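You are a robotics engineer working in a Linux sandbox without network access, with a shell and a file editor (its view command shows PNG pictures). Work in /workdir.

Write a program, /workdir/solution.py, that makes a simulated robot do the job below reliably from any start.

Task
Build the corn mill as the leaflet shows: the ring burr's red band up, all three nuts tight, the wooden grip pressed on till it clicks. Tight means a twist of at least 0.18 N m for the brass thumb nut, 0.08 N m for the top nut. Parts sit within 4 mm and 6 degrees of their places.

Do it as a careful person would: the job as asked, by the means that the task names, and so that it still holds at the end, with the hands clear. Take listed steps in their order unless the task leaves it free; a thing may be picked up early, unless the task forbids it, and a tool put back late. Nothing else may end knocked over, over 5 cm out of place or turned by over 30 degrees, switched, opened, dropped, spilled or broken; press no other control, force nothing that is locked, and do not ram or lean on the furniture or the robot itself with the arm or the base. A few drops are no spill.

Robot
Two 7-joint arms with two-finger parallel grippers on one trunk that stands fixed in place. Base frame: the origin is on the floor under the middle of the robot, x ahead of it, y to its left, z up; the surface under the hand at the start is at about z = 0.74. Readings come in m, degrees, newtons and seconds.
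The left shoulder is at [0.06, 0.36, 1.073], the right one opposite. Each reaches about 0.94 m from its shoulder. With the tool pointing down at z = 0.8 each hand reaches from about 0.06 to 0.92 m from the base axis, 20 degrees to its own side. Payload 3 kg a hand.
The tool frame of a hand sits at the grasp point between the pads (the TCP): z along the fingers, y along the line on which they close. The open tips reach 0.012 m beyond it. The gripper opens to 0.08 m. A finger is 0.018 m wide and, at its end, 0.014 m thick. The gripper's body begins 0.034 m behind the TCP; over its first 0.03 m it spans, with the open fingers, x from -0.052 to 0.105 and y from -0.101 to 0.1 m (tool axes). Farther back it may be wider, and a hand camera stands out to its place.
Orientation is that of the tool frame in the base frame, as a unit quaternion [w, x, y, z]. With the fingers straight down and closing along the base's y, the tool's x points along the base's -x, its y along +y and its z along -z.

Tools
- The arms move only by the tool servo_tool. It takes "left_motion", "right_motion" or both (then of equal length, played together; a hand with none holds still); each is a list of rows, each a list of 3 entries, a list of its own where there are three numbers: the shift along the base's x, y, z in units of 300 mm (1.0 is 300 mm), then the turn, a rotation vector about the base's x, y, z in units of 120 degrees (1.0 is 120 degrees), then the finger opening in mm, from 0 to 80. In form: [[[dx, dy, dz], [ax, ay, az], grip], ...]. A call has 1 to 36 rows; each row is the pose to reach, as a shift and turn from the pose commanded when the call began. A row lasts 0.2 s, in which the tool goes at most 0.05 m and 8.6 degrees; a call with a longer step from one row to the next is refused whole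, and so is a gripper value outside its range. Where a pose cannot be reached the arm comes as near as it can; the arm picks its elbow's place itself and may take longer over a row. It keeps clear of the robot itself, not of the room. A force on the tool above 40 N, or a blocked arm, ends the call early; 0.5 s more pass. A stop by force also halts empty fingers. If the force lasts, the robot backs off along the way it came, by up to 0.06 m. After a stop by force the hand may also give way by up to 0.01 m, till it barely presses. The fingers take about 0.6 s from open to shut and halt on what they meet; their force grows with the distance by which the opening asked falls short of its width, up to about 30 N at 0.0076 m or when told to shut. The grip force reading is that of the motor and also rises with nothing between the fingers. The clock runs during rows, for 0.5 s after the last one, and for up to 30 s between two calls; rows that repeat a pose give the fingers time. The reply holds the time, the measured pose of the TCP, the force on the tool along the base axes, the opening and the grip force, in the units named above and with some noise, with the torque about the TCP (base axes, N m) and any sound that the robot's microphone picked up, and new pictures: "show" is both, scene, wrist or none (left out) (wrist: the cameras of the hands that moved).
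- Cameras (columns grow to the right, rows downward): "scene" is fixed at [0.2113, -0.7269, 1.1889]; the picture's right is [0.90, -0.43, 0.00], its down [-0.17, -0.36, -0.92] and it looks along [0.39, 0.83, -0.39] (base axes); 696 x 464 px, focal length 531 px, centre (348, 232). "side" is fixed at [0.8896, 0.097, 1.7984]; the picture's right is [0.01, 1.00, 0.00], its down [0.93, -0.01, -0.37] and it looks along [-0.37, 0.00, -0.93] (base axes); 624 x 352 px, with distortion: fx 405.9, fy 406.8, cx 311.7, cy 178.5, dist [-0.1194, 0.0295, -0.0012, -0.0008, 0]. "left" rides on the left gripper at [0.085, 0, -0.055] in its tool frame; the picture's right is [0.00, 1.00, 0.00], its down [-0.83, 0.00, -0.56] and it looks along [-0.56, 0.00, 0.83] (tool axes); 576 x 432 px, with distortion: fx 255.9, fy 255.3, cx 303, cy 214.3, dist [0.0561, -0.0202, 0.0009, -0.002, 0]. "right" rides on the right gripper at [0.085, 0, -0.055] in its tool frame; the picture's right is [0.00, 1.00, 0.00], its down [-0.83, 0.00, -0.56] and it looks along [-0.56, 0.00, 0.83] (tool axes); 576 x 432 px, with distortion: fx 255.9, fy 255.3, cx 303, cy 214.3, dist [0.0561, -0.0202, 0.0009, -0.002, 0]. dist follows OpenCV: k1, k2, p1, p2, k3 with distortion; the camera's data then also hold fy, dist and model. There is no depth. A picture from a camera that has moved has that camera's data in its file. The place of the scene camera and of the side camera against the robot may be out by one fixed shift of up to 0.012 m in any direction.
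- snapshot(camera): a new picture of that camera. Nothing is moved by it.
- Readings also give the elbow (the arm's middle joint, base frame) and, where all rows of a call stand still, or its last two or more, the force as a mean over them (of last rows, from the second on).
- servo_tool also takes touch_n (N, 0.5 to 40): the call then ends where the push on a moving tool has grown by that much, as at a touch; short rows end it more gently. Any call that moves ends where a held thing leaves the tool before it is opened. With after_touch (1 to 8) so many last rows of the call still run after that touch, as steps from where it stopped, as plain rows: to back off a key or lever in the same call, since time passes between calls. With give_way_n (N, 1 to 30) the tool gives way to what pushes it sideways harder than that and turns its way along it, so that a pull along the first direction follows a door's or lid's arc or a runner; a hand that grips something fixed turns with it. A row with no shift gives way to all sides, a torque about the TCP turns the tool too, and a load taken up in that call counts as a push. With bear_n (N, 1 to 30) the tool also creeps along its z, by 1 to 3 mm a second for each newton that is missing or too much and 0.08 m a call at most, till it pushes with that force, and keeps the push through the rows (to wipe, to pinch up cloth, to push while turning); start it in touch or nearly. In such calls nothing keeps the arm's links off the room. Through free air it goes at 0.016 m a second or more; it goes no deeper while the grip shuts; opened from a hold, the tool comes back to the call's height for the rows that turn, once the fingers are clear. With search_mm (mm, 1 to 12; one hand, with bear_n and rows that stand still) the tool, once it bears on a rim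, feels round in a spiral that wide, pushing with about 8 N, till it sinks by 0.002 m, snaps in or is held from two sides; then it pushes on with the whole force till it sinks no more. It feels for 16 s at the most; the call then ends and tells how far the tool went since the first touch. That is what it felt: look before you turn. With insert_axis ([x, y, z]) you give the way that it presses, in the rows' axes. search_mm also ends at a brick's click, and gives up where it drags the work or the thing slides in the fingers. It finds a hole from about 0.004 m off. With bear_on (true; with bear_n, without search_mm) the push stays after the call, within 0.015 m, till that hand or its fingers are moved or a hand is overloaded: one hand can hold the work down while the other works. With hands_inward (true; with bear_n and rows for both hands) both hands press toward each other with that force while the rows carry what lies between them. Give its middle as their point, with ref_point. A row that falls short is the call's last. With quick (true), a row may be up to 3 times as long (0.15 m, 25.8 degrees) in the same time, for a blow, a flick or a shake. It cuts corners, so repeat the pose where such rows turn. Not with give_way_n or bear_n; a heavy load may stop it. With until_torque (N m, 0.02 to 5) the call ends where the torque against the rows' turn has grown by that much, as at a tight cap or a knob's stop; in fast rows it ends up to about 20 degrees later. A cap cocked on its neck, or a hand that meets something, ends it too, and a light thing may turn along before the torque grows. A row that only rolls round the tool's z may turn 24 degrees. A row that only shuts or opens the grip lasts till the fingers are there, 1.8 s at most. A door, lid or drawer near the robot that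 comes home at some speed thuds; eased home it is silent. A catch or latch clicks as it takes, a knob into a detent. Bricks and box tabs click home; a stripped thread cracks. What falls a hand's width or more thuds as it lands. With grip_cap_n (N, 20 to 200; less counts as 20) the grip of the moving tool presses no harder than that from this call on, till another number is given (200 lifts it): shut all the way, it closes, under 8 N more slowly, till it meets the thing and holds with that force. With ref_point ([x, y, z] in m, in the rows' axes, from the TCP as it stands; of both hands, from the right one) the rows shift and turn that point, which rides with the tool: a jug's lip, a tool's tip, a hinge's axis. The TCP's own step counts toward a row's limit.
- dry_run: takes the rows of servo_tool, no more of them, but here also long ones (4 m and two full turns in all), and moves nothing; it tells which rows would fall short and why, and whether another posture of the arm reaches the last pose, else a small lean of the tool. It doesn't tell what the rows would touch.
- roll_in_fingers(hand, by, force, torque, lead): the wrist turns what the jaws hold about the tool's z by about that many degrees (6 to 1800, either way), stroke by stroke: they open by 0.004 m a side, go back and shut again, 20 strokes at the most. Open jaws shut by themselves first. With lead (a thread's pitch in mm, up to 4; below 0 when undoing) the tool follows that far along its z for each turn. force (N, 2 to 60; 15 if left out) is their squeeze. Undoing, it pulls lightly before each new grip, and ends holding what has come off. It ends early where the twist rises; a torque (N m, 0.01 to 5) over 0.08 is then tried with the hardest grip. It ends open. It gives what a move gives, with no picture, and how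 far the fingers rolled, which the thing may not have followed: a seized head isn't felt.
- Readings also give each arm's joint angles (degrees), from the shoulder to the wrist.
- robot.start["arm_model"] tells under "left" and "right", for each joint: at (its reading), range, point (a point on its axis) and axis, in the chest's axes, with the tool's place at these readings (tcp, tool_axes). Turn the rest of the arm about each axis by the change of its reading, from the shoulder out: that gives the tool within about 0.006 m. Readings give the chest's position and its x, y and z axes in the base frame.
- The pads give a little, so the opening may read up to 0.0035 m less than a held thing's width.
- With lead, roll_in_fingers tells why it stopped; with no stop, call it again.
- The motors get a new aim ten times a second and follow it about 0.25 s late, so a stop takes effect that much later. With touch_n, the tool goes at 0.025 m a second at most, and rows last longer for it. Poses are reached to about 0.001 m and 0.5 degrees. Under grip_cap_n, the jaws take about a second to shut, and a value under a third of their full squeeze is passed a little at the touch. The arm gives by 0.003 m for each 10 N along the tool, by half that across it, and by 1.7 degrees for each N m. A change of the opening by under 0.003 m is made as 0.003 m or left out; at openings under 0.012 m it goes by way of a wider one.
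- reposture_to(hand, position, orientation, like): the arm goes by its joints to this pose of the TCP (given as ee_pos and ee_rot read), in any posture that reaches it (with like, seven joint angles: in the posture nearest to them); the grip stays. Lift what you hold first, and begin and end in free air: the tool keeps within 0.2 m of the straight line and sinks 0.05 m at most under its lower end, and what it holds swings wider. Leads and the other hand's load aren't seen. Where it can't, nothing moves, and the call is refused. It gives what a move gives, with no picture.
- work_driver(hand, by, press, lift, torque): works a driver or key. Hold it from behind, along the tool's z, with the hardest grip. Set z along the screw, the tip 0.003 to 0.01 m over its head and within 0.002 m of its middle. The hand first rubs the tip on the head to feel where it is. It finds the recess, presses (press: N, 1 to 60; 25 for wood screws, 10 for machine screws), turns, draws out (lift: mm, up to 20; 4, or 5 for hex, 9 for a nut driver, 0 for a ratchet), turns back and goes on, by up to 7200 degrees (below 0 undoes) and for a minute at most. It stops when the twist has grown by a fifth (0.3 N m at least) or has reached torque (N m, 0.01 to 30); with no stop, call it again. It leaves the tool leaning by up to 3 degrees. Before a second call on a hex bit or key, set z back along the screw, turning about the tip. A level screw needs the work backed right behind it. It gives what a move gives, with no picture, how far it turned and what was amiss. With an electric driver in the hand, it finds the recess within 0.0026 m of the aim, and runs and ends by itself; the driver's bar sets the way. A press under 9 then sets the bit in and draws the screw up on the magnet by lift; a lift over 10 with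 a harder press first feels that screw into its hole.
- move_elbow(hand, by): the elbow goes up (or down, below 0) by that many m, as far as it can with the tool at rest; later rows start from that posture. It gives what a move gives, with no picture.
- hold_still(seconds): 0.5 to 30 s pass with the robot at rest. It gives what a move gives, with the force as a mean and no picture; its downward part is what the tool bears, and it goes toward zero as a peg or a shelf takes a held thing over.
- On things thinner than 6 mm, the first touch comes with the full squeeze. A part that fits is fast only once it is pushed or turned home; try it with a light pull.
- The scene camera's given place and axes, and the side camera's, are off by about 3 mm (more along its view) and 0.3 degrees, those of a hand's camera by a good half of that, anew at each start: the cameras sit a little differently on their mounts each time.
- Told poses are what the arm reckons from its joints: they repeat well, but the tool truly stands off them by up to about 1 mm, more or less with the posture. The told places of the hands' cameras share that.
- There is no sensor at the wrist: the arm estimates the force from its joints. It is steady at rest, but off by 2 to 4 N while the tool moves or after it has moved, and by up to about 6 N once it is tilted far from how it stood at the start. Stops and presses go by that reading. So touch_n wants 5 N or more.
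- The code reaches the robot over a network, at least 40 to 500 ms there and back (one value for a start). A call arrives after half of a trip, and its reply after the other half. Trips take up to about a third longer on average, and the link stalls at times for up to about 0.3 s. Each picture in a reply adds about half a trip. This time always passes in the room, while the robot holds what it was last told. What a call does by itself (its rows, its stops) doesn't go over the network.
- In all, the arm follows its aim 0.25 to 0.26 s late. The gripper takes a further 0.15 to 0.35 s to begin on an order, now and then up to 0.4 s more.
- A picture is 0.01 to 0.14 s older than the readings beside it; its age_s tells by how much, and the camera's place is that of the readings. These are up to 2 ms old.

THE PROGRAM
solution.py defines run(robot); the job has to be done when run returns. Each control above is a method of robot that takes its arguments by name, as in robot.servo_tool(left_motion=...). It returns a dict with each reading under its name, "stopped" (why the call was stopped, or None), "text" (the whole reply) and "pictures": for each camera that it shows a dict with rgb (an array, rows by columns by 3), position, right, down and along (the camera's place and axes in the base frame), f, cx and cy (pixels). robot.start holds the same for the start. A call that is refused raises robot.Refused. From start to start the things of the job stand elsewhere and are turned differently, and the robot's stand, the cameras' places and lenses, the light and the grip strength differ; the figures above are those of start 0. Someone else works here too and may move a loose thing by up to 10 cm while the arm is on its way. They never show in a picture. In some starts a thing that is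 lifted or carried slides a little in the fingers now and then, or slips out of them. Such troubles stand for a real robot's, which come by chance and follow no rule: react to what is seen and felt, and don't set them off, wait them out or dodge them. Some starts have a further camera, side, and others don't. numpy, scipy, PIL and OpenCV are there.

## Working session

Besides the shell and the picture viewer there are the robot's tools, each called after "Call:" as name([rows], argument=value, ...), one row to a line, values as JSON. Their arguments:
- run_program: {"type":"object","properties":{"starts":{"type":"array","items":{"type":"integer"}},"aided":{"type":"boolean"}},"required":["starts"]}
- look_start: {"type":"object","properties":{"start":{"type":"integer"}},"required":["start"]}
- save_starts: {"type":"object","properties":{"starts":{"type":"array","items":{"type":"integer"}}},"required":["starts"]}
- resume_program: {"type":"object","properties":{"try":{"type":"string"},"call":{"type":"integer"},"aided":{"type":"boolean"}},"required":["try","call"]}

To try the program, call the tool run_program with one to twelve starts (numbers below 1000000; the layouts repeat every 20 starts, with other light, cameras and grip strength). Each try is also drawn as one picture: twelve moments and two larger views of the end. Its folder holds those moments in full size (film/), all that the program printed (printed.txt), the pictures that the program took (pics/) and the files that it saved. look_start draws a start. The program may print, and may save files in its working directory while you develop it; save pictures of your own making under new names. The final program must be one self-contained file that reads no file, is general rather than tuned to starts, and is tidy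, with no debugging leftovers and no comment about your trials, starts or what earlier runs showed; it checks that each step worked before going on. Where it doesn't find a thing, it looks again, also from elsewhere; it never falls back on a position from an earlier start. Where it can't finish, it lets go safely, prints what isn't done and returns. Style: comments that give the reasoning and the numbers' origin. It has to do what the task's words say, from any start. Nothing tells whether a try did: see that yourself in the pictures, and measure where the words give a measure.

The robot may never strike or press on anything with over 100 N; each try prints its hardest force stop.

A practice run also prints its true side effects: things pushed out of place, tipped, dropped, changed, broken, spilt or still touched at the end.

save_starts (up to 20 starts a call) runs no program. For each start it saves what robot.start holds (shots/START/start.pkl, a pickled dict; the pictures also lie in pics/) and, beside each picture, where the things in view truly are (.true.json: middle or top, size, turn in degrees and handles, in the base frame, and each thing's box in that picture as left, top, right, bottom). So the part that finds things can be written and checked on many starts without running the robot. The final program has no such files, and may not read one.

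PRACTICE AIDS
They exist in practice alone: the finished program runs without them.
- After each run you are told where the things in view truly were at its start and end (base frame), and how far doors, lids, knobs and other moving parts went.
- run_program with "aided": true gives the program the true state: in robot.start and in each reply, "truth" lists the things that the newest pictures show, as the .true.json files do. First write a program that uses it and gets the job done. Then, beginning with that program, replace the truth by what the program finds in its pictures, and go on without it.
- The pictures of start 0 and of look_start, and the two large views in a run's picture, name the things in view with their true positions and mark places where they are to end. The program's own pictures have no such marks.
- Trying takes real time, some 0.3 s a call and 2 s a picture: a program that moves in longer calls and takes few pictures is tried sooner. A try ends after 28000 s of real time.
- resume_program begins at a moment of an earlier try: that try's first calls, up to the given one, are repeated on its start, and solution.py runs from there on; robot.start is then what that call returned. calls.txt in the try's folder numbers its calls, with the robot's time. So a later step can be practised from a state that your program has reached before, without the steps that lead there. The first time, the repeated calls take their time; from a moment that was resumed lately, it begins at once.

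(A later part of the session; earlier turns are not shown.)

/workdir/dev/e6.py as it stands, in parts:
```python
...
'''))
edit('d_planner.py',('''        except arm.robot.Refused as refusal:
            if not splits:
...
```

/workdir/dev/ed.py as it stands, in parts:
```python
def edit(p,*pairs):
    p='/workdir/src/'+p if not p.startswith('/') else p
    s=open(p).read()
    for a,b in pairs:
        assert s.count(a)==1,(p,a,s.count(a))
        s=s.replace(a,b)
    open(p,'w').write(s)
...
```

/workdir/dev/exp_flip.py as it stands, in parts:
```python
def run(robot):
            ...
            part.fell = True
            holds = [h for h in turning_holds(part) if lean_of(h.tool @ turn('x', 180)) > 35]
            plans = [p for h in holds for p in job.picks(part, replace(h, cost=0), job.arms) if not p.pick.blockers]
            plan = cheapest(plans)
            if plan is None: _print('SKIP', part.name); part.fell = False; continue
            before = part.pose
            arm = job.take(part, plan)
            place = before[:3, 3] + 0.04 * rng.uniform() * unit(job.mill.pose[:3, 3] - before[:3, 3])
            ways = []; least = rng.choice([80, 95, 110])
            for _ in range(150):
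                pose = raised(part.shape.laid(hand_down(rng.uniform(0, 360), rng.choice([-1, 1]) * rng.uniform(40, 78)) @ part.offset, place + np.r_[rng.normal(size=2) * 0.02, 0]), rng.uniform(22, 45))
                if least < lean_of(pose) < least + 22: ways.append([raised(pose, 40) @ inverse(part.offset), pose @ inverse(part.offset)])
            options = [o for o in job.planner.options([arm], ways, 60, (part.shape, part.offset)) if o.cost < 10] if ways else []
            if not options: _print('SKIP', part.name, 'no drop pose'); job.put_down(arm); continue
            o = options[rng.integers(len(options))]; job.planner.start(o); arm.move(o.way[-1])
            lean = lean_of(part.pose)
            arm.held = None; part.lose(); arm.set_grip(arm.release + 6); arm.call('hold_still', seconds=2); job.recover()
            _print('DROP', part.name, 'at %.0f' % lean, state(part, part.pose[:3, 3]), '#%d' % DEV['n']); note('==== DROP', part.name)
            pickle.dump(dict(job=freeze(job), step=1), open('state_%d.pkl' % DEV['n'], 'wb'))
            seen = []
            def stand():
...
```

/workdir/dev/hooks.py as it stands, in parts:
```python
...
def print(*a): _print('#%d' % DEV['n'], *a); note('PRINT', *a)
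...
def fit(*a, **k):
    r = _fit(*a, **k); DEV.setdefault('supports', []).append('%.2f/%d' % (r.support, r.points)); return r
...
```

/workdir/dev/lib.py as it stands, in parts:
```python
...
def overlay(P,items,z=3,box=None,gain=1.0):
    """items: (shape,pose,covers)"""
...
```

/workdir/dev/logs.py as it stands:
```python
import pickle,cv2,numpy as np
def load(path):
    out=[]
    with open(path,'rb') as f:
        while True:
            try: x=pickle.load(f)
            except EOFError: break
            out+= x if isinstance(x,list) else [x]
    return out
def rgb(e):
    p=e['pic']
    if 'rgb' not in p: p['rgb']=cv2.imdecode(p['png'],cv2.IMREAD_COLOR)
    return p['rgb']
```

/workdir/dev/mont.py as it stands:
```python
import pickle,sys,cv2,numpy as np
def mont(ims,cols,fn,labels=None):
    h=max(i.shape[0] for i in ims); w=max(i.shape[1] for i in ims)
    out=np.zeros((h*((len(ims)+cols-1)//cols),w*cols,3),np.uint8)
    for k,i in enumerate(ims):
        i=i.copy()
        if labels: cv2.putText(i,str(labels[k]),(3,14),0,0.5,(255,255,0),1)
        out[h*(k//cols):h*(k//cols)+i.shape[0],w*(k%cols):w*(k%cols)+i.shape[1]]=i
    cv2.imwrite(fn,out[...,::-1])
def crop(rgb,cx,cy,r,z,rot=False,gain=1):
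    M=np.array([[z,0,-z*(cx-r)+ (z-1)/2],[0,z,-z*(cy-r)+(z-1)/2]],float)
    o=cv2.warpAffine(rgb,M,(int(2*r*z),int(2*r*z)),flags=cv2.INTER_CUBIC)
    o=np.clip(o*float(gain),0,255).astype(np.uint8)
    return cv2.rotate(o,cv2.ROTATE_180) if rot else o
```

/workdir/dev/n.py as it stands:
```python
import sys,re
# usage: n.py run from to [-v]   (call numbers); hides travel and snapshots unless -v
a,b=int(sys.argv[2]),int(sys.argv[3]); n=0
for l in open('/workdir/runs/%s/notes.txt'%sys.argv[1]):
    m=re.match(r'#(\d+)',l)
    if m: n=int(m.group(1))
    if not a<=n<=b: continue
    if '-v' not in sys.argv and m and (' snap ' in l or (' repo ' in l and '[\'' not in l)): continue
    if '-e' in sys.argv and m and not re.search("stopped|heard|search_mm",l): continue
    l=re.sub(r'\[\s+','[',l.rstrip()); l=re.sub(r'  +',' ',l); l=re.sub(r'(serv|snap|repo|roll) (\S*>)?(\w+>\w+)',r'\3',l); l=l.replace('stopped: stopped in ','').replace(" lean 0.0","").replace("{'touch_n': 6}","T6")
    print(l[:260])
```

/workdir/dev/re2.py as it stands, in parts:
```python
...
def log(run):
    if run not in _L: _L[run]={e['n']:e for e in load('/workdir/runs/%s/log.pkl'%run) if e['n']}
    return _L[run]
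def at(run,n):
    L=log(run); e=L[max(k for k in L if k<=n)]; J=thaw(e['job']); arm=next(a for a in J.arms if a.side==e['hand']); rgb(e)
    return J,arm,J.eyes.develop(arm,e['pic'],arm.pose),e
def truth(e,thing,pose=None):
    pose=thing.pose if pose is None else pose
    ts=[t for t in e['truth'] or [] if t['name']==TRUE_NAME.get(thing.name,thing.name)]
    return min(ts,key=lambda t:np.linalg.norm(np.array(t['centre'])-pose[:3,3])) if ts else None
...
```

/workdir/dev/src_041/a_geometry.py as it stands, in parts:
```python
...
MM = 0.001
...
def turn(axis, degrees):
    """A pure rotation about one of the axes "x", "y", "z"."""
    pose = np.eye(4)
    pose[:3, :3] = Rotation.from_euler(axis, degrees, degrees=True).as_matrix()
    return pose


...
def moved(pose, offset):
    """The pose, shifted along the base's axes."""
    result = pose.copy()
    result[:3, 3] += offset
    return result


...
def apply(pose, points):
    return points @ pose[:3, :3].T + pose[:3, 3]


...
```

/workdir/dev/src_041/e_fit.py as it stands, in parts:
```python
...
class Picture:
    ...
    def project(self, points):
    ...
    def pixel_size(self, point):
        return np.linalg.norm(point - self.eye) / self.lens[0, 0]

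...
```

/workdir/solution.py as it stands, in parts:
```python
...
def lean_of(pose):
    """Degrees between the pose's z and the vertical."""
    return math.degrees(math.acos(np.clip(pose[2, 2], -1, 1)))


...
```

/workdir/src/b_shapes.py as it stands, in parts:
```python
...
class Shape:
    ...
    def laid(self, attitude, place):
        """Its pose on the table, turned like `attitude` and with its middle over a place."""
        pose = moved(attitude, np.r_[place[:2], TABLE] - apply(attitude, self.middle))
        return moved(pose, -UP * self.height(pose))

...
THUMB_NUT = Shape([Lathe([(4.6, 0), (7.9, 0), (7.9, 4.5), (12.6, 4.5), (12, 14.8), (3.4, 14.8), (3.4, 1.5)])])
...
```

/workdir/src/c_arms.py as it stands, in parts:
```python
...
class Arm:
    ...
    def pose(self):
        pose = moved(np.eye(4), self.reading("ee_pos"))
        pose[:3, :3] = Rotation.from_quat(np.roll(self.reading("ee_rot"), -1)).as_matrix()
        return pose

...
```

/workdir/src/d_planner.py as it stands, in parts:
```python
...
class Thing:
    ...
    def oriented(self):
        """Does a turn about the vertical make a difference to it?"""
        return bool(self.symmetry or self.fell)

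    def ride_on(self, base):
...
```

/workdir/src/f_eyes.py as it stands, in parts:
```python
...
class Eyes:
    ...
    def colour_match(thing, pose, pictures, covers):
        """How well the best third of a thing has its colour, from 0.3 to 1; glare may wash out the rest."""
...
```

```bash
cd /workdir/dev; cat > t44.py <<'EOF'
from re2 import *
run='045_start362'; ims=[]
for n in (73,81,86,96,133,136):
    J,arm,P,e=at(run,n); part=min(J.thumb_nuts,key=lambda t:np.linalg.norm(t.pose[:2,3]-[0.26,-0.01]))
    t=truth(e,part); pose=THUMB_NUT.laid(turn('x',180),np.array(t['centre']))
    f=fit(THUMB_NUT,pose,[P],(3,3,0,0,0,0),[],frame=moved(np.eye(4),pose[:3,3]))
    print(e['n'],t['foot_top_z'],'%.2f/%d'%(f.support,f.points),'colour %.2f'%J.eyes.colour_match(part,f.pose,[P],[]),(f.pose-pose)[:3,3]/MM)
    px=P.project(apply(pose,THUMB_NUT.middle)); r=0.02/P.pixel_size(pose[:3,3])
    ims.append(crop(P.rgb,px[0],px[1],r,300/(2*r)))
    ims.append(overlay(P,[(THUMB_NUT,f.pose,[])],z=300/(2*r),box=(px[0],px[1],r)))
mont(ims,4,'/workdir/v/a.png')
EOF
grep -n "def overlay" -A22 lib.py; python t44.py
```

```text
26:def overlay(P,items,z=3,box=None,gain=1.0):
27-    """items: (shape,pose,covers)"""
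28-    os_=[(Outline(P,s,T,c,4),T) for s,T,c in items]
29-    if box is None:
30-        px=np.vstack([o.draw(T)[0] for o,T in os_ if len(o)]); c=(px.min(0)+px.max(0))/2; r=(px.max(0)-px.min(0)).max()/2+6
31-    else: c,r=np.array(box[:2]),box[2]
32-    if z>40: z=z/(2*r)
33-    im=crop(np.clip(P.rgb*gain,0,255).astype(np.uint8),c[0],c[1],r,z)
34-    for o,T in os_:
35-        if not len(o): continue
36-        px,n=o.draw(T); off,cl=o.find(T,2)
37-        for p,a,b in zip(px,off,cl):
38-            q=((p-(c-r))*z+(z-1)/2)
39-            cv2.circle(im,tuple(np.rint(q*16).astype(int)),18,(0,255,0) if b>0.4 and abs(a)<0.7 else (255,0,255),-1,cv2.LINE_AA,4)
40-    return im
73 [0.74, 0.755] 0.72/104 colour 1.00 [1.49 0.73 0.  ]
81 [0.74, 0.755] 0.64/105 colour 0.99 [-0.27 -1.2   0.  ]
86 [0.74, 0.755] 0.67/96 colour 0.97 [-0.3  -0.39  0.  ]
96 [0.74, 0.755] 0.45/125 colour 0.70 [0.55 0.54 0.  ]
133 [0.74, 0.755] 0.48/117 colour 0.98 [-0.52 -0.52  0.  ]
136 [0.74, 0.755] 0.44/146 colour 0.96 [-0.16  0.14  0.  ]
```

View /workdir/v/a.png

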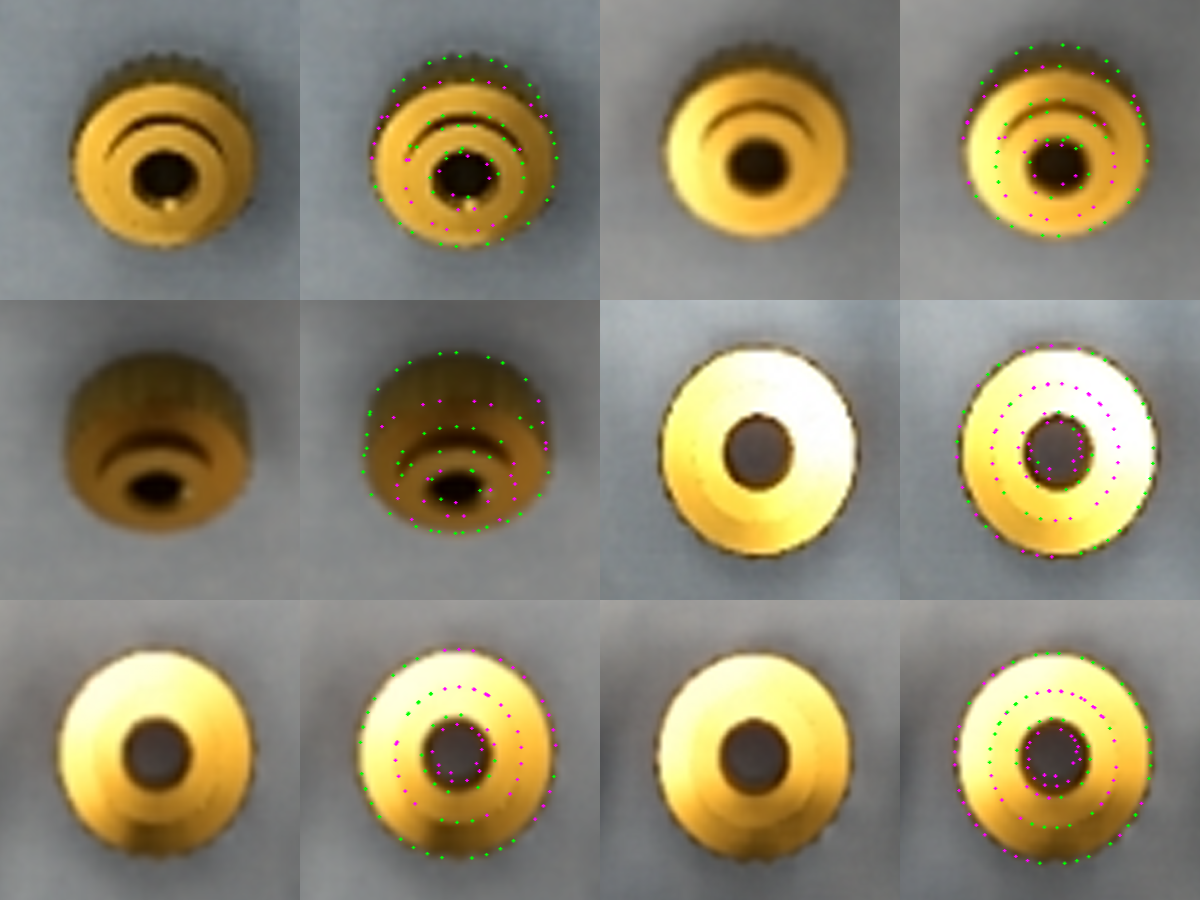

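```bash
cd /workdir/dev; cat > /tmp/e2.py <<'EOF'
import sys; sys.path.insert(0,'/workdir/dev')
from ed import *
edit('d_planner.py',("        return bool(self.symmetry or self.fell)\n","        return bool(self.symmetry or self.fell and 10 < lean_of(self.pose) < 170)\n"))
edit('/workdir/dev/exp_flip.py',("least = rng.choice([80, 95, 110])","least = rng.choice([72, 80, 88])"),("if least < lean_of(pose) < least + 22:","if least < lean_of(pose) < least + 35:"),("range(150)","range(250)"),("rng.uniform(22, 45)","rng.uniform(30, 70)"),("if o.cost < 10]","if o.cost < 14]"))
EOF
python /tmp/e2.py; echo "thumb nut;thumb nut;top nut,spacer,cone burr;spacer,cone burr,grip" > flips.txt
./build.sh dev; cat exp_flip.py >> ../solution.py; python -m py_compile ../solution.py
```

```text
2522 solution.py
```

Call:
run_program(starts=[366,367,368,369,370,371,372,373], aided=true)

```text
start 366: the program ran to its end; ended at 1066 s after 527 calls; force stops 0; side effects: none; picture: runs/046_start366/film.png
truly, at the start (base frame, m): mill body middle [0.414, -0.063, 0.82], turned -88.0 degrees; meal drawer middle [0.302, 0.105, 0.758], turned -73.0 degrees; spindle middle [0.48, 0.124, 0.818], turned -79.0 degrees; cone burr middle [0.564, 0.021, 0.754], turned -174.0 degrees; ring burr middle [0.456, 0.213, 0.754], turned -105.0 degrees; copper hopper middle [0.328, 0.324, 0.765], turned -146.0 degrees; bridge middle [0.493, -0.219, 0.746], turned 8.0 degrees; spacer middle [0.236, -0.03, 0.75], turned -76.0 degrees; crank middle [0.538, -0.362, 0.751], turned 54.0 degrees; brass thumb nut middle [0.462, -0.413, 0.747], turned -109.0 degrees; brass thumb nut middle [0.28, -0.13, 0.747], turned 107.0 degrees; top nut middle [0.303, -0.322, 0.75], turned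 100.0 degrees; wooden grip middle [0.31, -0.217, 0.756], turned -175.0 degrees; mill leaflet middle [0.766, -0.117, 0.873], turned -85.0 degrees; peg block middle [0.48, 0.124, 0.75], turned -79.0 degrees
truly, at the end (base frame, m): mill body middle [0.414, -0.063, 0.82], turned -88.0 degrees; meal drawer middle [0.302, 0.105, 0.758], turned -73.0 degrees; spindle middle [0.48, 0.124, 0.818], turned -79.0 degrees; cone burr middle [0.626, 0.123, 0.754], turned -67.0 degrees; ring burr middle [0.456, 0.213, 0.754], turned -105.0 degrees; copper hopper middle [0.328, 0.324, 0.765], turned -146.0 degrees; bridge middle [0.493, -0.219, 0.746], turned 8.0 degrees; spacer middle [0.559, 0.304, 0.75], turned 84.0 degrees; crank middle [0.538, -0.362, 0.751], turned 54.0 degrees; brass thumb nut middle [0.431, -0.359, 0.747], turned 46.0 degrees; brass thumb nut middle [0.62, 0.2, 0.747], turned -44.0 degrees; top nut middle [0.303, -0.322, 0.75], turned 100.0 degrees; wooden grip middle [0.31, -0.217, 0.756], turned -175.0 degrees; mustard powder tin middle [0.338, 0.87, 0.749], turned -90.0 degrees
DROP thumb nut at 90 [(180, [0, 15], 63)] #56
  END thumb nut ['178/[180]', '0/[0]'] #124
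trouble thumb nut the left arm can't move so
DROP spacer at 91 [(90, [-4, 21], 55)] #175
  END spacer ['91/[90]', '179/[0]', '94/[90]', '180/[180]', '91/[90]', '0/[0]'] #412
DROP cone burr at 86 [(109, [-15, 42], 84)] #436
  END cone burr ['110/[109]', '0/[0]'] #518

start 367: the program ran to its end; ended at 533 s after 239 calls; force stops 0; side effects: none; picture: runs/046_start367/film.png
truly, at the start (base frame, m): mill body middle [0.494, 0.071, 0.82], turned 1.0 degrees; meal drawer middle [0.566, 0.345, 0.758], turned 90.0 degrees; spindle middle [0.461, 0.219, 0.818], turned -96.0 degrees; cone burr middle [0.632, 0.254, 0.754], turned -106.0 degrees; ring burr middle [0.683, 0.414, 0.754], turned 103.0 degrees; copper hopper middle [0.389, 0.402, 0.765], turned 144.0 degrees; bridge middle [0.632, -0.154, 0.746], turned -50.0 degrees; spacer middle [0.473, -0.385, 0.75], turned -130.0 degrees; crank middle [0.508, -0.249, 0.751], turned -97.0 degrees; brass thumb nut middle [0.331, -0.049, 0.747], turned -38.0 degrees; brass thumb nut middle [0.635, 0.068, 0.747], turned 164.0 degrees; top nut middle [0.499, -0.163, 0.75], turned -41.0 degrees; wooden grip middle [0.443, -0.057, 0.756], turned -1.0 degrees; peg block middle [0.461, 0.219, 0.75], turned -96.0 degrees
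truly, at the end (base frame, m): mill body middle [0.494, 0.071, 0.82], turned 1.0 degrees; meal drawer middle [0.566, 0.345, 0.758], turned 90.0 degrees; spindle middle [0.461, 0.219, 0.818], turned -96.0 degrees; cone burr middle [0.55, 0.217, 0.754], turned 89.0 degrees; ring burr middle [0.683, 0.414, 0.754], turned 103.0 degrees; copper hopper middle [0.389, 0.402, 0.765], turned 144.0 degrees; bridge middle [0.632, -0.154, 0.746], turned -50.0 degrees; spacer middle [0.473, -0.385, 0.75], turned -130.0 degrees; crank middle [0.508, -0.249, 0.751], turned -97.0 degrees; brass thumb nut middle [0.68, -0.04, 0.747], turned -160.0 degrees; brass thumb nut middle [0.68, 0.08, 0.747], turned 164.0 degrees; top nut middle [0.499, -0.163, 0.75], turned -41.0 degrees; wooden grip middle [0.621, -0.338, 0.756], turned -176.0 degrees
trouble thumb nut the left arm can't move so
SKIP thumb nut no drop pose
trouble cone burr the cone burr slipped out of the fingers
DROP grip at 91 [(88, [-6, 34], 445)] #106
  END grip ['87/[88]', '0/[0]'] #234

start 368: the program ran to its end; ended at 2262 s after 1041 calls; force stops 0; side effects: none; picture: runs/046_start368/film.png
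truly, at the start (base frame, m): mill body middle [0.421, -0.03, 0.82], turned -90.0 degrees; meal drawer middle [0.398, 0.16, 0.758], turned -148.0 degrees; spindle middle [0.54, 0.142, 0.818], turned -77.0 degrees; cone burr middle [0.576, 0.303, 0.754], turned -12.0 degrees; ring burr middle [0.646, 0.197, 0.754], turned -127.0 degrees; copper hopper middle [0.339, 0.347, 0.765], turned -45.0 degrees; bridge middle [0.361, -0.364, 0.746], turned -166.0 degrees; spacer middle [0.249, -0.163, 0.75], turned 112.0 degrees; crank middle [0.267, -0.035, 0.751], turned -41.0 degrees; brass thumb nut middle [0.345, -0.215, 0.747], turned 112.0 degrees; brass thumb nut middle [0.31, -0.278, 0.747], turned -167.0 degrees; top nut middle [0.446, -0.162, 0.75], turned -26.0 degrees; wooden grip middle [0.438, -0.235, 0.756], turned 88.0 degrees; peg block middle [0.54, 0.142, 0.75], turned -77.0 degrees; mill leaflet middle [0.689, -0.138, 0.873], turned -96.0 degrees
truly, at the end (base frame, m): mill body middle [0.421, -0.03, 0.82], turned -90.0 degrees; meal drawer middle [0.398, 0.16, 0.758], turned -148.0 degrees; spindle middle [0.54, 0.142, 0.818], turned -77.0 degrees; cone burr middle [0.664, 0.308, 0.754], turned -172.0 degrees; ring burr middle [0.646, 0.197, 0.754], turned -127.0 degrees; copper hopper middle [0.339, 0.347, 0.765], turned -45.0 degrees; bridge middle [0.361, -0.364, 0.746], turned -166.0 degrees; spacer middle [0.111, -0.138, 0.055], turned -61.0 degrees; crank middle [0.267, -0.035, 0.751], turned -41.0 degrees; brass thumb nut middle [0.538, -0.26, 0.747], turned 171.0 degrees; brass thumb nut middle [0.301, -0.33, 0.747], turned -165.0 degrees; top nut middle [0.446, -0.162, 0.75], turned -26.0 degrees; wooden grip middle [0.438, -0.235,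 0.756], turned 88.0 degrees
trouble thumb nut the thumb nut isn't where it was
DROP thumb nut at 90 [(90, [-5, 31], 7)] #46
  END thumb nut ['89/[90]', '0/[0]'] #118
DROP cone burr at 95 [(0, [0, 29], 112)] #139
  END cone burr ['0/[0]'] #162
DROP spacer at 100 [(90, [-698, -673], 142)] #183
#380 Trouble: the spacer isn't where it was.
#617 Trouble: no hand gets at the spacer.
#769 Trouble: no hand gets at the spacer.
#918 Trouble: no hand gets at the spacer.
#958 Trouble: no hand gets at the spacer.
#982 Trouble: no free way for the right arm.
#989 Trouble: the spacer isn't where it was.
#1038 Trouble: no hand gets at the spacer.
  END spacer ['84/[90]', '133/[90]', '81/[90]', '94/[90]', '98/[90]', '132/[90]', '132/[90]', '126/[90]'] #1038

start 369: the program ran to its end; ended at 558 s after 231 calls; force stops 1, the hardest at 40 N; side effects: none; picture: runs/046_start369/film.png
truly, at the start (base frame, m): mill body middle [0.47, 0.047, 0.82], turned 177.0 degrees; meal drawer middle [0.28, 0.145, 0.758], turned -28.0 degrees; spindle middle [0.419, 0.217, 0.818], turned -69.0 degrees; cone burr middle [0.412, 0.38, 0.754], turned 106.0 degrees; ring burr middle [0.594, 0.215, 0.754], turned 92.0 degrees; copper hopper middle [0.286, 0.385, 0.765], turned 136.0 degrees; bridge middle [0.47, -0.228, 0.746], turned 14.0 degrees; spacer middle [0.251, -0.141, 0.75], turned -58.0 degrees; crank middle [0.634, -0.247, 0.751], turned -104.0 degrees; brass thumb nut middle [0.561, -0.139, 0.747], turned 40.0 degrees; brass thumb nut middle [0.51, -0.105, 0.747], turned -56.0 degrees; top nut middle [0.371, -0.31, 0.75], turned 20.0 degrees; wooden grip middle [0.371, -0.409, 0.756], turned 28.0 degrees; mill leaflet middle [0.759, 0.042, 0.873],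 turned -91.0 degrees; peg block middle [0.419, 0.217, 0.75], turned -69.0 degrees
truly, at the end (base frame, m): mill body middle [0.47, 0.047, 0.82], turned 177.0 degrees; meal drawer middle [0.28, 0.145, 0.758], turned -28.0 degrees; spindle middle [0.419, 0.217, 0.818], turned -69.0 degrees; cone burr middle [0.52, 0.34, 0.754], turned 91.0 degrees; ring burr middle [0.594, 0.215, 0.754], turned 92.0 degrees; copper hopper middle [0.286, 0.385, 0.765], turned 136.0 degrees; bridge middle [0.47, -0.23, 0.746], turned 13.0 degrees; spacer middle [0.251, -0.141, 0.75], turned -58.0 degrees; crank middle [0.634, -0.247, 0.751], turned -104.0 degrees; brass thumb nut middle [0.524, -0.343, 0.747], turned -54.0 degrees; brass thumb nut middle [0.42, -0.112, 0.747], turned -54.0 degrees; top nut middle [0.419, -0.139, 0.75], turned -102.0 degrees; wooden grip middle [0.371, -0.409, 0.756], turned 28.0 degrees
trouble thumb nut the thumb nut isn't where it was
DROP thumb nut at 86 [(33, [-5, 26], 78)] #43
  END thumb nut ['34/[33]', '0/[0]'] #112
DROP top nut at 98 [(90, [-4, 30], 23)] #132
  END top nut ['85/[90]', '0/[0]'] #204
trouble cone burr the left arm was stopped: stopped in row 2 (left hand): the force on the tool passed its limit at 40 N (the readings are from after the stop); the commanded pose is now the measured one

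start 370: the program ran to its end; ended at 855 s after 405 calls; force stops 0; side effects: none; picture: runs/046_start370/film.png
truly, at the start (base frame, m): mill body middle [0.417, -0.025, 0.82], turned 116.0 degrees; meal drawer middle [0.302, 0.19, 0.758], turned -92.0 degrees; spindle middle [0.513, 0.154, 0.818], turned -76.0 degrees; cone burr middle [0.469, 0.368, 0.754], turned -165.0 degrees; ring burr middle [0.574, 0.271, 0.754], turned 4.0 degrees; copper hopper middle [0.306, 0.328, 0.765], turned 74.0 degrees; bridge middle [0.553, -0.379, 0.746], turned 18.0 degrees; spacer middle [0.507, -0.246, 0.75], turned 84.0 degrees; crank middle [0.548, -0.255, 0.751], turned -90.0 degrees; brass thumb nut middle [0.248, -0.02, 0.747], turned -97.0 degrees; brass thumb nut middle [0.413, -0.199, 0.747], turned -179.0 degrees; top nut middle [0.287, -0.287, 0.75], turned 78.0 degrees; wooden grip middle [0.333, -0.21, 0.756], turned 129.0 degrees; mill leaflet middle [0.742, -0.109, 0.873], turned -90.0 degrees; peg block middle [0.513, 0.154, 0.75], turned -76.0 degrees
truly, at the end (base frame, m): mill body middle [0.417, -0.025, 0.82], turned 116.0 degrees; meal drawer middle [0.302, 0.19, 0.758], turned -92.0 degrees; spindle middle [0.513, 0.154, 0.818], turned -76.0 degrees; cone burr middle [0.469, 0.368, 0.754], turned -165.0 degrees; ring burr middle [0.574, 0.271, 0.754], turned 4.0 degrees; copper hopper middle [0.306, 0.328, 0.765], turned 74.0 degrees; bridge middle [0.553, -0.379, 0.746], turned 18.0 degrees; spacer middle [0.44, -0.299, 0.75], turned -8.0 degrees; crank middle [0.548, -0.255, 0.751], turned -90.0 degrees; brass thumb nut middle [0.46, 0.262, 0.747], turned 76.0 degrees; brass thumb nut middle [0.504, -0.126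, 0.747], turned 58.0 degrees; top nut middle [0.287, -0.287, 0.75], turned 78.0 degrees; wooden grip middle [0.301, -0.194, 0.756], turned -116.0 degrees
DROP thumb nut at 85 [(180, [0, 15], 32)] #38
#123 Trouble: the thumb nut isn't where it was.
  END thumb nut ['179/[180]', '87/[90]', '91/[90]', '0/[0]'] #197
trouble thumb nut the thumb nut slipped out of the fingers
DROP spacer at 90 [(90, [-4, 21], 105)] #234
  END spacer ['89/[90]', '90/[90]', '0/[180]'] #352
DROP grip at 108 [(0, [0, 33], 12)] #373
  END grip ['0/[0]'] #398

start 371: the program ran to its end; ended at 820 s after 355 calls; force stops 0; side effects: none; picture: runs/046_start371/film.png
truly, at the start (base frame, m): mill body middle [0.491, -0.052, 0.82], turned -103.0 degrees; meal drawer middle [0.273, 0.079, 0.758], turned 140.0 degrees; spindle middle [0.448, 0.144, 0.818], turned -109.0 degrees; cone burr middle [0.705, 0.122, 0.754], turned -143.0 degrees; ring burr middle [0.475, 0.254, 0.754], turned 152.0 degrees; copper hopper middle [0.359, 0.285, 0.765], turned -108.0 degrees; bridge middle [0.491, -0.332, 0.746], turned -53.0 degrees; spacer middle [0.379, -0.198, 0.75], turned 70.0 degrees; crank middle [0.272, -0.136, 0.751], turned -5.0 degrees; brass thumb nut middle [0.302, -0.199, 0.747], turned -6.0 degrees; brass thumb nut middle [0.309, -0.382, 0.747], turned -84.0 degrees; top nut middle [0.391, -0.311, 0.75], turned -176.0 degrees; wooden grip middle [0.305, -0.439, 0.756], turned 155.0 degrees; mill leaflet middle [0.753, -0.156, 0.873], turned -87.0 degrees; peg block middle [0.448, 0.144, 0.75], turned -109.0 degrees
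truly, at the end (base frame, m): mill body middle [0.491, -0.052, 0.82], turned -103.0 degrees; meal drawer middle [0.273, 0.079, 0.758], turned 140.0 degrees; spindle middle [0.448, 0.144, 0.818], turned -109.0 degrees; cone burr middle [0.705, 0.122, 0.754], turned -143.0 degrees; ring burr middle [0.475, 0.254, 0.754], turned 152.0 degrees; copper hopper middle [0.359, 0.285, 0.765], turned -108.0 degrees; bridge middle [0.491, -0.332, 0.746], turned -53.0 degrees; spacer middle [0.438, -0.2, 0.75], turned 7.0 degrees; crank middle [0.272, -0.136, 0.751], turned -5.0 degrees; brass thumb nut middle [0.562, -0.26, 0.747], turned -145.0 degrees; brass thumb nut middle [0.282, -0.373, 0.747], turned 59.0 degrees; top nut middle [0.391, -0.311, 0.75], turned -176.0 degrees; wooden grip middle [0.305, -0.439, 0.756], turned 155.0 degrees; mustard powder tin middle [0.338, 0.87, 0.749], turned -90.0 degrees
DROP thumb nut at 92 [(90, [-4, 30], 7)] #37
  END thumb nut ['89/[90]', '90/[90]', '0/[0]'] #153
DROP thumb nut at 98 [(0, [0, 15], 17)] #176
  END thumb nut ['0/[0]'] #199
DROP spacer at 91 [(0, [0, 20], 42)] #223
  END spacer ['0/[0]'] #252
DROP spacer at 87 [(90, [-4, 21], 119)] #276
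  END spacer ['91/[90]', '0/[180]'] #351

start 372: the program ran to its end; ended at 677 s after 297 calls; force stops 0; side effects: none; picture: runs/046_start372/film.png
truly, at the start (base frame, m): mill body middle [0.501, -0.036, 0.82], turned -91.0 degrees; meal drawer middle [0.391, 0.174, 0.758], turned 159.0 degrees; spindle middle [0.582, 0.152, 0.818], turned -71.0 degrees; cone burr middle [0.666, -0.131, 0.754], turned -53.0 degrees; ring burr middle [0.634, 0.296, 0.754], turned 62.0 degrees; copper hopper middle [0.411, 0.373, 0.765], turned 141.0 degrees; bridge middle [0.588, -0.421, 0.746], turned -159.0 degrees; spacer middle [0.565, 0.087, 0.75], turned -96.0 degrees; crank middle [0.666, -0.281, 0.751], turned -92.0 degrees; brass thumb nut middle [0.373, 0.069, 0.747], turned -74.0 degrees; brass thumb nut middle [0.356, -0.284, 0.747], turned -163.0 degrees; top nut middle [0.385, -0.237, 0.75], turned 87.0 degrees; wooden grip middle [0.676, -0.193, 0.756], turned 69.0 degrees; peg block middle [0.582, 0.152, 0.75], turned -71.0 degrees; mill leaflet middle [0.831, -0.109, 0.873], turned -96.0 degrees
truly, at the end (base frame, m): mill body middle [0.501, -0.036, 0.82], turned -91.0 degrees; meal drawer middle [0.391, 0.174, 0.758], turned 159.0 degrees; spindle middle [0.582, 0.152, 0.818], turned -71.0 degrees; cone burr middle [0.666, -0.131, 0.754], turned -53.0 degrees; ring burr middle [0.634, 0.296, 0.754], turned 62.0 degrees; copper hopper middle [0.411, 0.373, 0.765], turned 141.0 degrees; bridge middle [0.588, -0.421, 0.746], turned -159.0 degrees; spacer middle [0.565, 0.087, 0.75], turned -96.0 degrees; crank middle [0.666, -0.281, 0.751], turned -92.0 degrees; brass thumb nut middle [0.578, 0.241, 0.747], turned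 -105.0 degrees; brass thumb nut middle [0.503, -0.28, 0.747], turned -17.0 degrees; top nut middle [0.385, -0.237, 0.75], turned 87.0 degrees; wooden grip middle [0.676, -0.193, 0.756], turned 69.0 degrees
DROP thumb nut at 91 [(90, [-3, 29], 6)] #39
#67 Trouble: the thumb nut isn't where it was.
  END thumb nut ['158/[90]', '90/[90]', '0/[0]'] #143
DROP thumb nut at 95 [(128, [-4, 33], 34)] #166
  END thumb nut ['128/[128]', '89/[90]', '0/[0]'] #293
SKIP cone burr
SKIP spacer

start 373: the program ran to its end; ended at 709 s after 342 calls; force stops 0; side effects: none; picture: runs/046_start373/film.png
truly, at the start (base frame, m): mill body middle [0.529, -0.036, 0.82], turned -108.0 degrees; meal drawer middle [0.518, 0.176, 0.758], turned -68.0 degrees; spindle middle [0.682, 0.155, 0.818], turned -113.0 degrees; cone burr middle [0.7, 0.072, 0.754], turned -159.0 degrees; ring burr middle [0.738, 0.256, 0.754], turned -87.0 degrees; copper hopper middle [0.549, 0.311, 0.765], turned -73.0 degrees; bridge middle [0.71, -0.065, 0.746], turned 69.0 degrees; spacer middle [0.606, -0.185, 0.75], turned 77.0 degrees; crank middle [0.589, -0.309, 0.751], turned -117.0 degrees; brass thumb nut middle [0.415, -0.292, 0.747], turned -21.0 degrees; brass thumb nut middle [0.543, -0.185, 0.747], turned 136.0 degrees; top nut middle [0.457, -0.189, 0.75], turned -147.0 degrees; wooden grip middle [0.604, -0.407, 0.756], turned -65.0 degrees; peg block middle [0.682, 0.155, 0.75], turned -113.0 degrees
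truly, at the end (base frame, m): mill body middle [0.529, -0.036, 0.82], turned -108.0 degrees; meal drawer middle [0.518, 0.176, 0.758], turned -68.0 degrees; spindle middle [0.682, 0.155, 0.818], turned -113.0 degrees; cone burr middle [0.7, 0.072, 0.754], turned -159.0 degrees; ring burr middle [0.738, 0.256, 0.754], turned -87.0 degrees; copper hopper middle [0.549, 0.311, 0.765], turned -73.0 degrees; bridge middle [0.71, -0.065, 0.746], turned 69.0 degrees; spacer middle [0.606, -0.185, 0.75], turned 77.0 degrees; crank middle [0.589, -0.309, 0.751], turned -117.0 degrees; brass thumb nut middle [0.457, -0.361, 0.747], turned 135.0 degrees; brass thumb nut middle [0.522, -0.265, 0.747], turned -167.0 degrees; top nut middle [0.457, -0.189, 0.75], turned -147.0 degrees; wooden grip middle [0.561, -0.46, 0.756], turned 174.0 degrees
DROP thumb nut at 94 [(90, [-5, 31], 8)] #42
  END thumb nut ['88/[90]', '0/[0]'] #112
DROP thumb nut at 96 [(180, [0, 15], 31)] #134
  END thumb nut ['179/[180]', '88/[90]', '0/[0]'] #253
SKIP cone burr
DROP grip at 107 [(88, [-6, 34], 34)] #273
  END grip ['87/[88]', '0/[0]'] #338
```

```bash
cd /workdir/dev; for r in 366 367; do grep -B3 -A1 REFUSED ../runs/046_start$r/notes.txt | cut -c1-330 | head -14; echo; done; python n.py 046_start369 204 235 | cut -c1-170 | grep -v "confirm [^c]" | head -20; echo; python n.py 046_start367 60 85 | cut -c1-170 | grep -v "confirm [^c]" | head -20
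```

```text
#89 t183 serv stand>set_aside>take>pinch>set_grip r p[378.0 -34.9  16.2] yaw -22 lean 50 F[ 0.0  0.5 -0.3] w24.5  
#91 t184 snap stand>set_aside>take>look r p[378.1 -34.9  16.2] yaw -22 lean 50 F[ 0.1  0.5 -0.3] w24.5  ['taken']
#92 t186 serv stand>set_aside>take r p[377.7 -35.7  76.1] yaw -22 lean 50 F[ 1.5  1.7 -1.3] w24.5  
REFUSED reposture_to right stand>set_aside>put_down>start>travel>reposture it found no way there; nothing moved
#93 t190 repo stand>set_aside>put_down>start>travel>reposture r p[328.4 -31.4  74.9] yaw 93 lean 41 F[ 2.3  1.5 -1.4] w24.5 q[-26  12   8 150  50  49 -68]  
--
#139 t288 snap take>look l p[  62.1 -156.6   16.6] yaw -92 lean 40 F[0.0 1.1 1.5] w24.5  ['taken']
#140 t290 serv take l p[  61.5 -156.4   76.1] yaw -92 lean 40 F[-0.2  1.9 -1.5] w24.5  
#141 t294 repo start>travel>reposture l p[  27.4 -178.3  104.8] yaw -12 lean 34 F[ 0.1  1.3 -1.3] w24.5 q[128  28 -54 138 -27  27   6]  
REFUSED reposture_to left start>travel>reposture it found no way there; nothing moved
#142 t295 repo start>travel>reposture l p[  50.6 -165.6   76.4] yaw 40 lean 37 F[-0.3  1.0 -0.6] w24.5 q[136  46 -58 138   1  12  34]  
REFUSED reposture_to left start>travel>reposture it found no way there; nothing moved
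REFUSED reposture_to left start>travel>reposture it found no way there; nothing moved
#143 t301 serv recover l p[  50.9 -166.6  221.3] yaw 40 lean 38 F[-1.8  1.8 -3.0] w24.5 {'touch_n': 15} 

#30 t60 serv take l p[-166.9 -138.3   76.8] yaw -31 lean 40 F[-2.2  1.6 -0.1] w24.8  
#31 t64 repo start>travel>reposture l p[-248.8 -108.5  113.0] yaw -21 lean 22 F[-0.4 -1.2 -0.9] w24.8 q[113  16 -53 141  42  51   5]  
#32 t66 repo start>travel>reposture l p[-190.6 -134.5   54.1] yaw -22 lean 15 F[ 1.2 -0.2 -2.2] w24.8 q[129  44 -59 139  94  32 -27]  
REFUSED reposture_to left start>travel>reposture it found no way there; nothing moved
#33 t68 repo start>travel>reposture l p[-151.4 -123.5   63.8] yaw -25 lean 32 F[ 0.3 -1.7 -2.4] w24.8 q[136  59 -61 138 121  23 -42]  
REFUSED reposture_to left start>travel>reposture it found no way there; nothing moved
REFUSED reposture_to left start>travel>reposture it found no way there; nothing moved
#34 t75 serv recover l p[-152.1 -123.3  221.2] yaw -25 lean 32 F[ 2.3 -1.1 -0.7] w24.8 {'touch_n': 15} 

#205 t500 surround>set_grip l p[204.2 -666.0 410.0] yaw -132 lean 0 F[0.1 -1.3 0.6] w36.5
 confirm cone burr [74.6 -352.7 0.0] yaw -176.9 ERR[-0.9 -0.6 0.0] sup 0.62/164 (0.5s)
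#211 t512 surround>advance l p[74.6 -352.8 54.7] yaw -177 lean 40 F[0.8 -0.6 0.4] w36.5 T6
 confirm cone burr [74.7 -352.7 0.0] yaw -176.9 ERR[-0.8 -0.6 0.0] sup 0.54/192 0.54/192 (1.1s)
#214 t517 surround>advance l p[74.7 -352.6 29.3] yaw -177 lean 40 F[0.4 0.2 -0.7] w36.5 T6
#215 t518 pinch>surround l p[74.8 -352.8 26.3] yaw -177 lean 40 F[-0.3 0.4 -0.3] w36.5
#216 t520 pinch>set_grip l p[72.8 -352.9 30.4] yaw -176 lean 40 F[0.9 0.2 12.6] w21.2
#219 t524 serv take l p[74.8 -352.4 31.4] yaw -176 lean 40 F[1.3 -0.0 0.2] w19.1 ['stops so far: 1, the hardest at 40 N', 'stopped in row 2 (left hand): the force on the 
#220 t533 serv recover l p[74.8 -352.1 246.1] yaw -176 lean 40 F[0.2 0.6 -4.4] w19.1 {'touch_n': 15} ['stops so far: 1, the hardest at 40 N']
#221 t536 travel>reposture l p[-36.2 -318.2 90.3] yaw -177 lean 40 F[-0.1 -0.6 -0.6] w19.1 q[-4 31 6 113 -2 77 3] ['stops so far: 1, the hardest at 40 N']
 measure_load cone burr [-35.2 -318.5 59.8] yaw -177.5 lean 0.5 ERR[-0.6 -0.5 0.8] sup 0.27/133 0.13/132 0.20/138 0.35/137 (0.6s)
#224 t544 sink>advance l p[-35.4 -317.6 31.5] yaw -177 lean 40 F[1.1 -0.0 -1.2] w19.1 T6 ['stops so far: 1, the hardest at 40 N', 'stopped in row 21 (left hand): TOUCH']
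#225 t545 let_go>set_grip l p[-35.4 -317.6 31.5] yaw -177 lean 40 F[1.1 -0.0 -1.3] w30.2 ['stops so far: 1, the hardest at 40 N']
#226 t546 recover>put_down l p[-35.4 -317.9 91.4] yaw -177 lean 40 F[0.8 0.6 -0.5] w30.2 ['stops so far: 1, the hardest at 40 N']
 confirm cone burr [-34.6 -317.6 0.0] yaw -177.4 ERR[-0.1 0.4 0.0] sup 0.59/158 0.60/158 (0.4s)
#229 t555 clear_hands>recover l p[-34.8 -317.7 231.1] yaw -177 lean 40 F[0.6 -0.5 -1.2] w30.2 {'touch_n': 15} ['stops so far: 1, the hardest at 40 N']
#230 t558 travel>reposture l p[203.7 -665.5 410.1] yaw -132 lean 0 F[-0.4 -0.0 -0.1] w30.2 q[-52 -26 -2 133 -1 72 -9] ['stops so far: 1, the hardest at 40 N']

 measure_load thumb nut [185.1 -18.5 59.6] yaw -1.1 lean 0.5 ERR[0.3 -0.7 0.6] trueyaw 164.0 sup 0.43/100 0.31/105 0.27/108 0.71/103 (0.5s)
 confirm cone burr [141.4 157.1 0.0] yaw -1.3 ERR[0.6 -0.2 0.0] sup 0.47/111 0.48/111 (0.1s)
#63 t136 sink>advance r p[184.9 -18.0 17.1] yaw -61 lean 40 F[-0.2 -2.6 0.7] w24.5 T6
#64 t137 let_go>set_grip r p[184.6 -18.1 16.2] yaw -61 lean 41 F[-0.5 -2.4 -0.8] w32.5
#65 t140 serv put_down r p[184.3 -16.5 76.1] yaw -61 lean 41 F[-0.8 -0.9 -1.2] w32.5
 PLAN cone burr left hold 4 cost 0.1
#68 t152 surround>set_grip l p[-180.4 611.0 410.2] yaw 44 lean 0 F[1.6 -0.4 -1.6] w35.7
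 confirm cone burr [140.8 157.0 0.0] yaw -1.3 ERR[-0.1 -0.4 0.0] sup 0.66/168 (0.2s)
#75 t166 surround>advance l p[141.2 157.5 54.2] yaw -31 lean 40 F[-1.6 1.0 -0.2] w35.7 T6
 confirm cone burr [140.7 156.9 0.0] yaw -1.3 ERR[-0.1 -0.4 0.0] sup 0.55/198 0.55/198 (0.4s)
#78 t170 surround>advance l p[140.5 156.7 29.7] yaw -31 lean 40 F[-2.2 0.4 -1.3] w35.7 T6
#79 t171 pinch>surround l p[140.6 157.1 26.3] yaw -31 lean 40 F[-0.7 0.3 -0.2] w35.7
#80 t173 pinch>set_grip l p[142.6 156.1 30.3] yaw -31 lean 40 F[-1.2 -0.4 8.2] w21.0
#83 t176 serv take l p[140.5 157.0 86.5] yaw -31 lean 40 F[-1.7 -0.1 -2.0] w19.2
#84 t182 travel>reposture l p[111.3 116.0 97.8] yaw 170 lean 26 F[1.8 0.4 -0.9] w0.0 q[-26 47 47 100 -28 75 -156] ['stopped (left hand): the held thing left the tool; the
#85 t188 serv recover l p[111.0 117.8 230.4] yaw 170 lean 26 F[0.9 0.8 0.3] w0.0 {'touch_n': 15}
 PLAN grip left hold 5 cost 0.3
```

```bash
cd /workdir/dev; cat > t45.py <<'EOF'
from re2 import *
ims=[]
for run,lo,hi in (('046_start370',330,352),('046_start371',330,351),('046_start371',230,252),('046_start366',230,270),('046_start366',150,200)):
    L=log(run); k=0
    for n in sorted(L):
        if lo<n<=hi and L[n]['hand'] in ('left','right') and 'seek_fallen' in L[n]['where']:
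            J,arm,P,e=at(run,n); t=truth(e,J.spacer)
            if t is None: continue
            c=np.array(t['centre']); px=P.project(c); r=0.018/P.pixel_size(c)
            print(run,n,t['tilt'],round(r)); ims.append(crop(np.clip(P.rgb*1.2,0,255).astype(np.uint8),px[0],px[1],r,230/(2*r))); k+=1
            if k==3: break
mont(ims,6,'/workdir/v/a.png')
EOF
python t45.py
```

```text
046_start370 339 180 23
046_start370 344 180 23
046_start370 351 180 24
046_start371 338 180 24
046_start371 343 180 24
046_start371 350 180 23
046_start371 238 0 23
046_start371 245 0 24
046_start371 251 0 24
046_start366 232 0 24
046_start366 237 0 24
046_start366 269 90 24
046_start366 185 90 23
046_start366 191 90 24
046_start366 196 90 23
```

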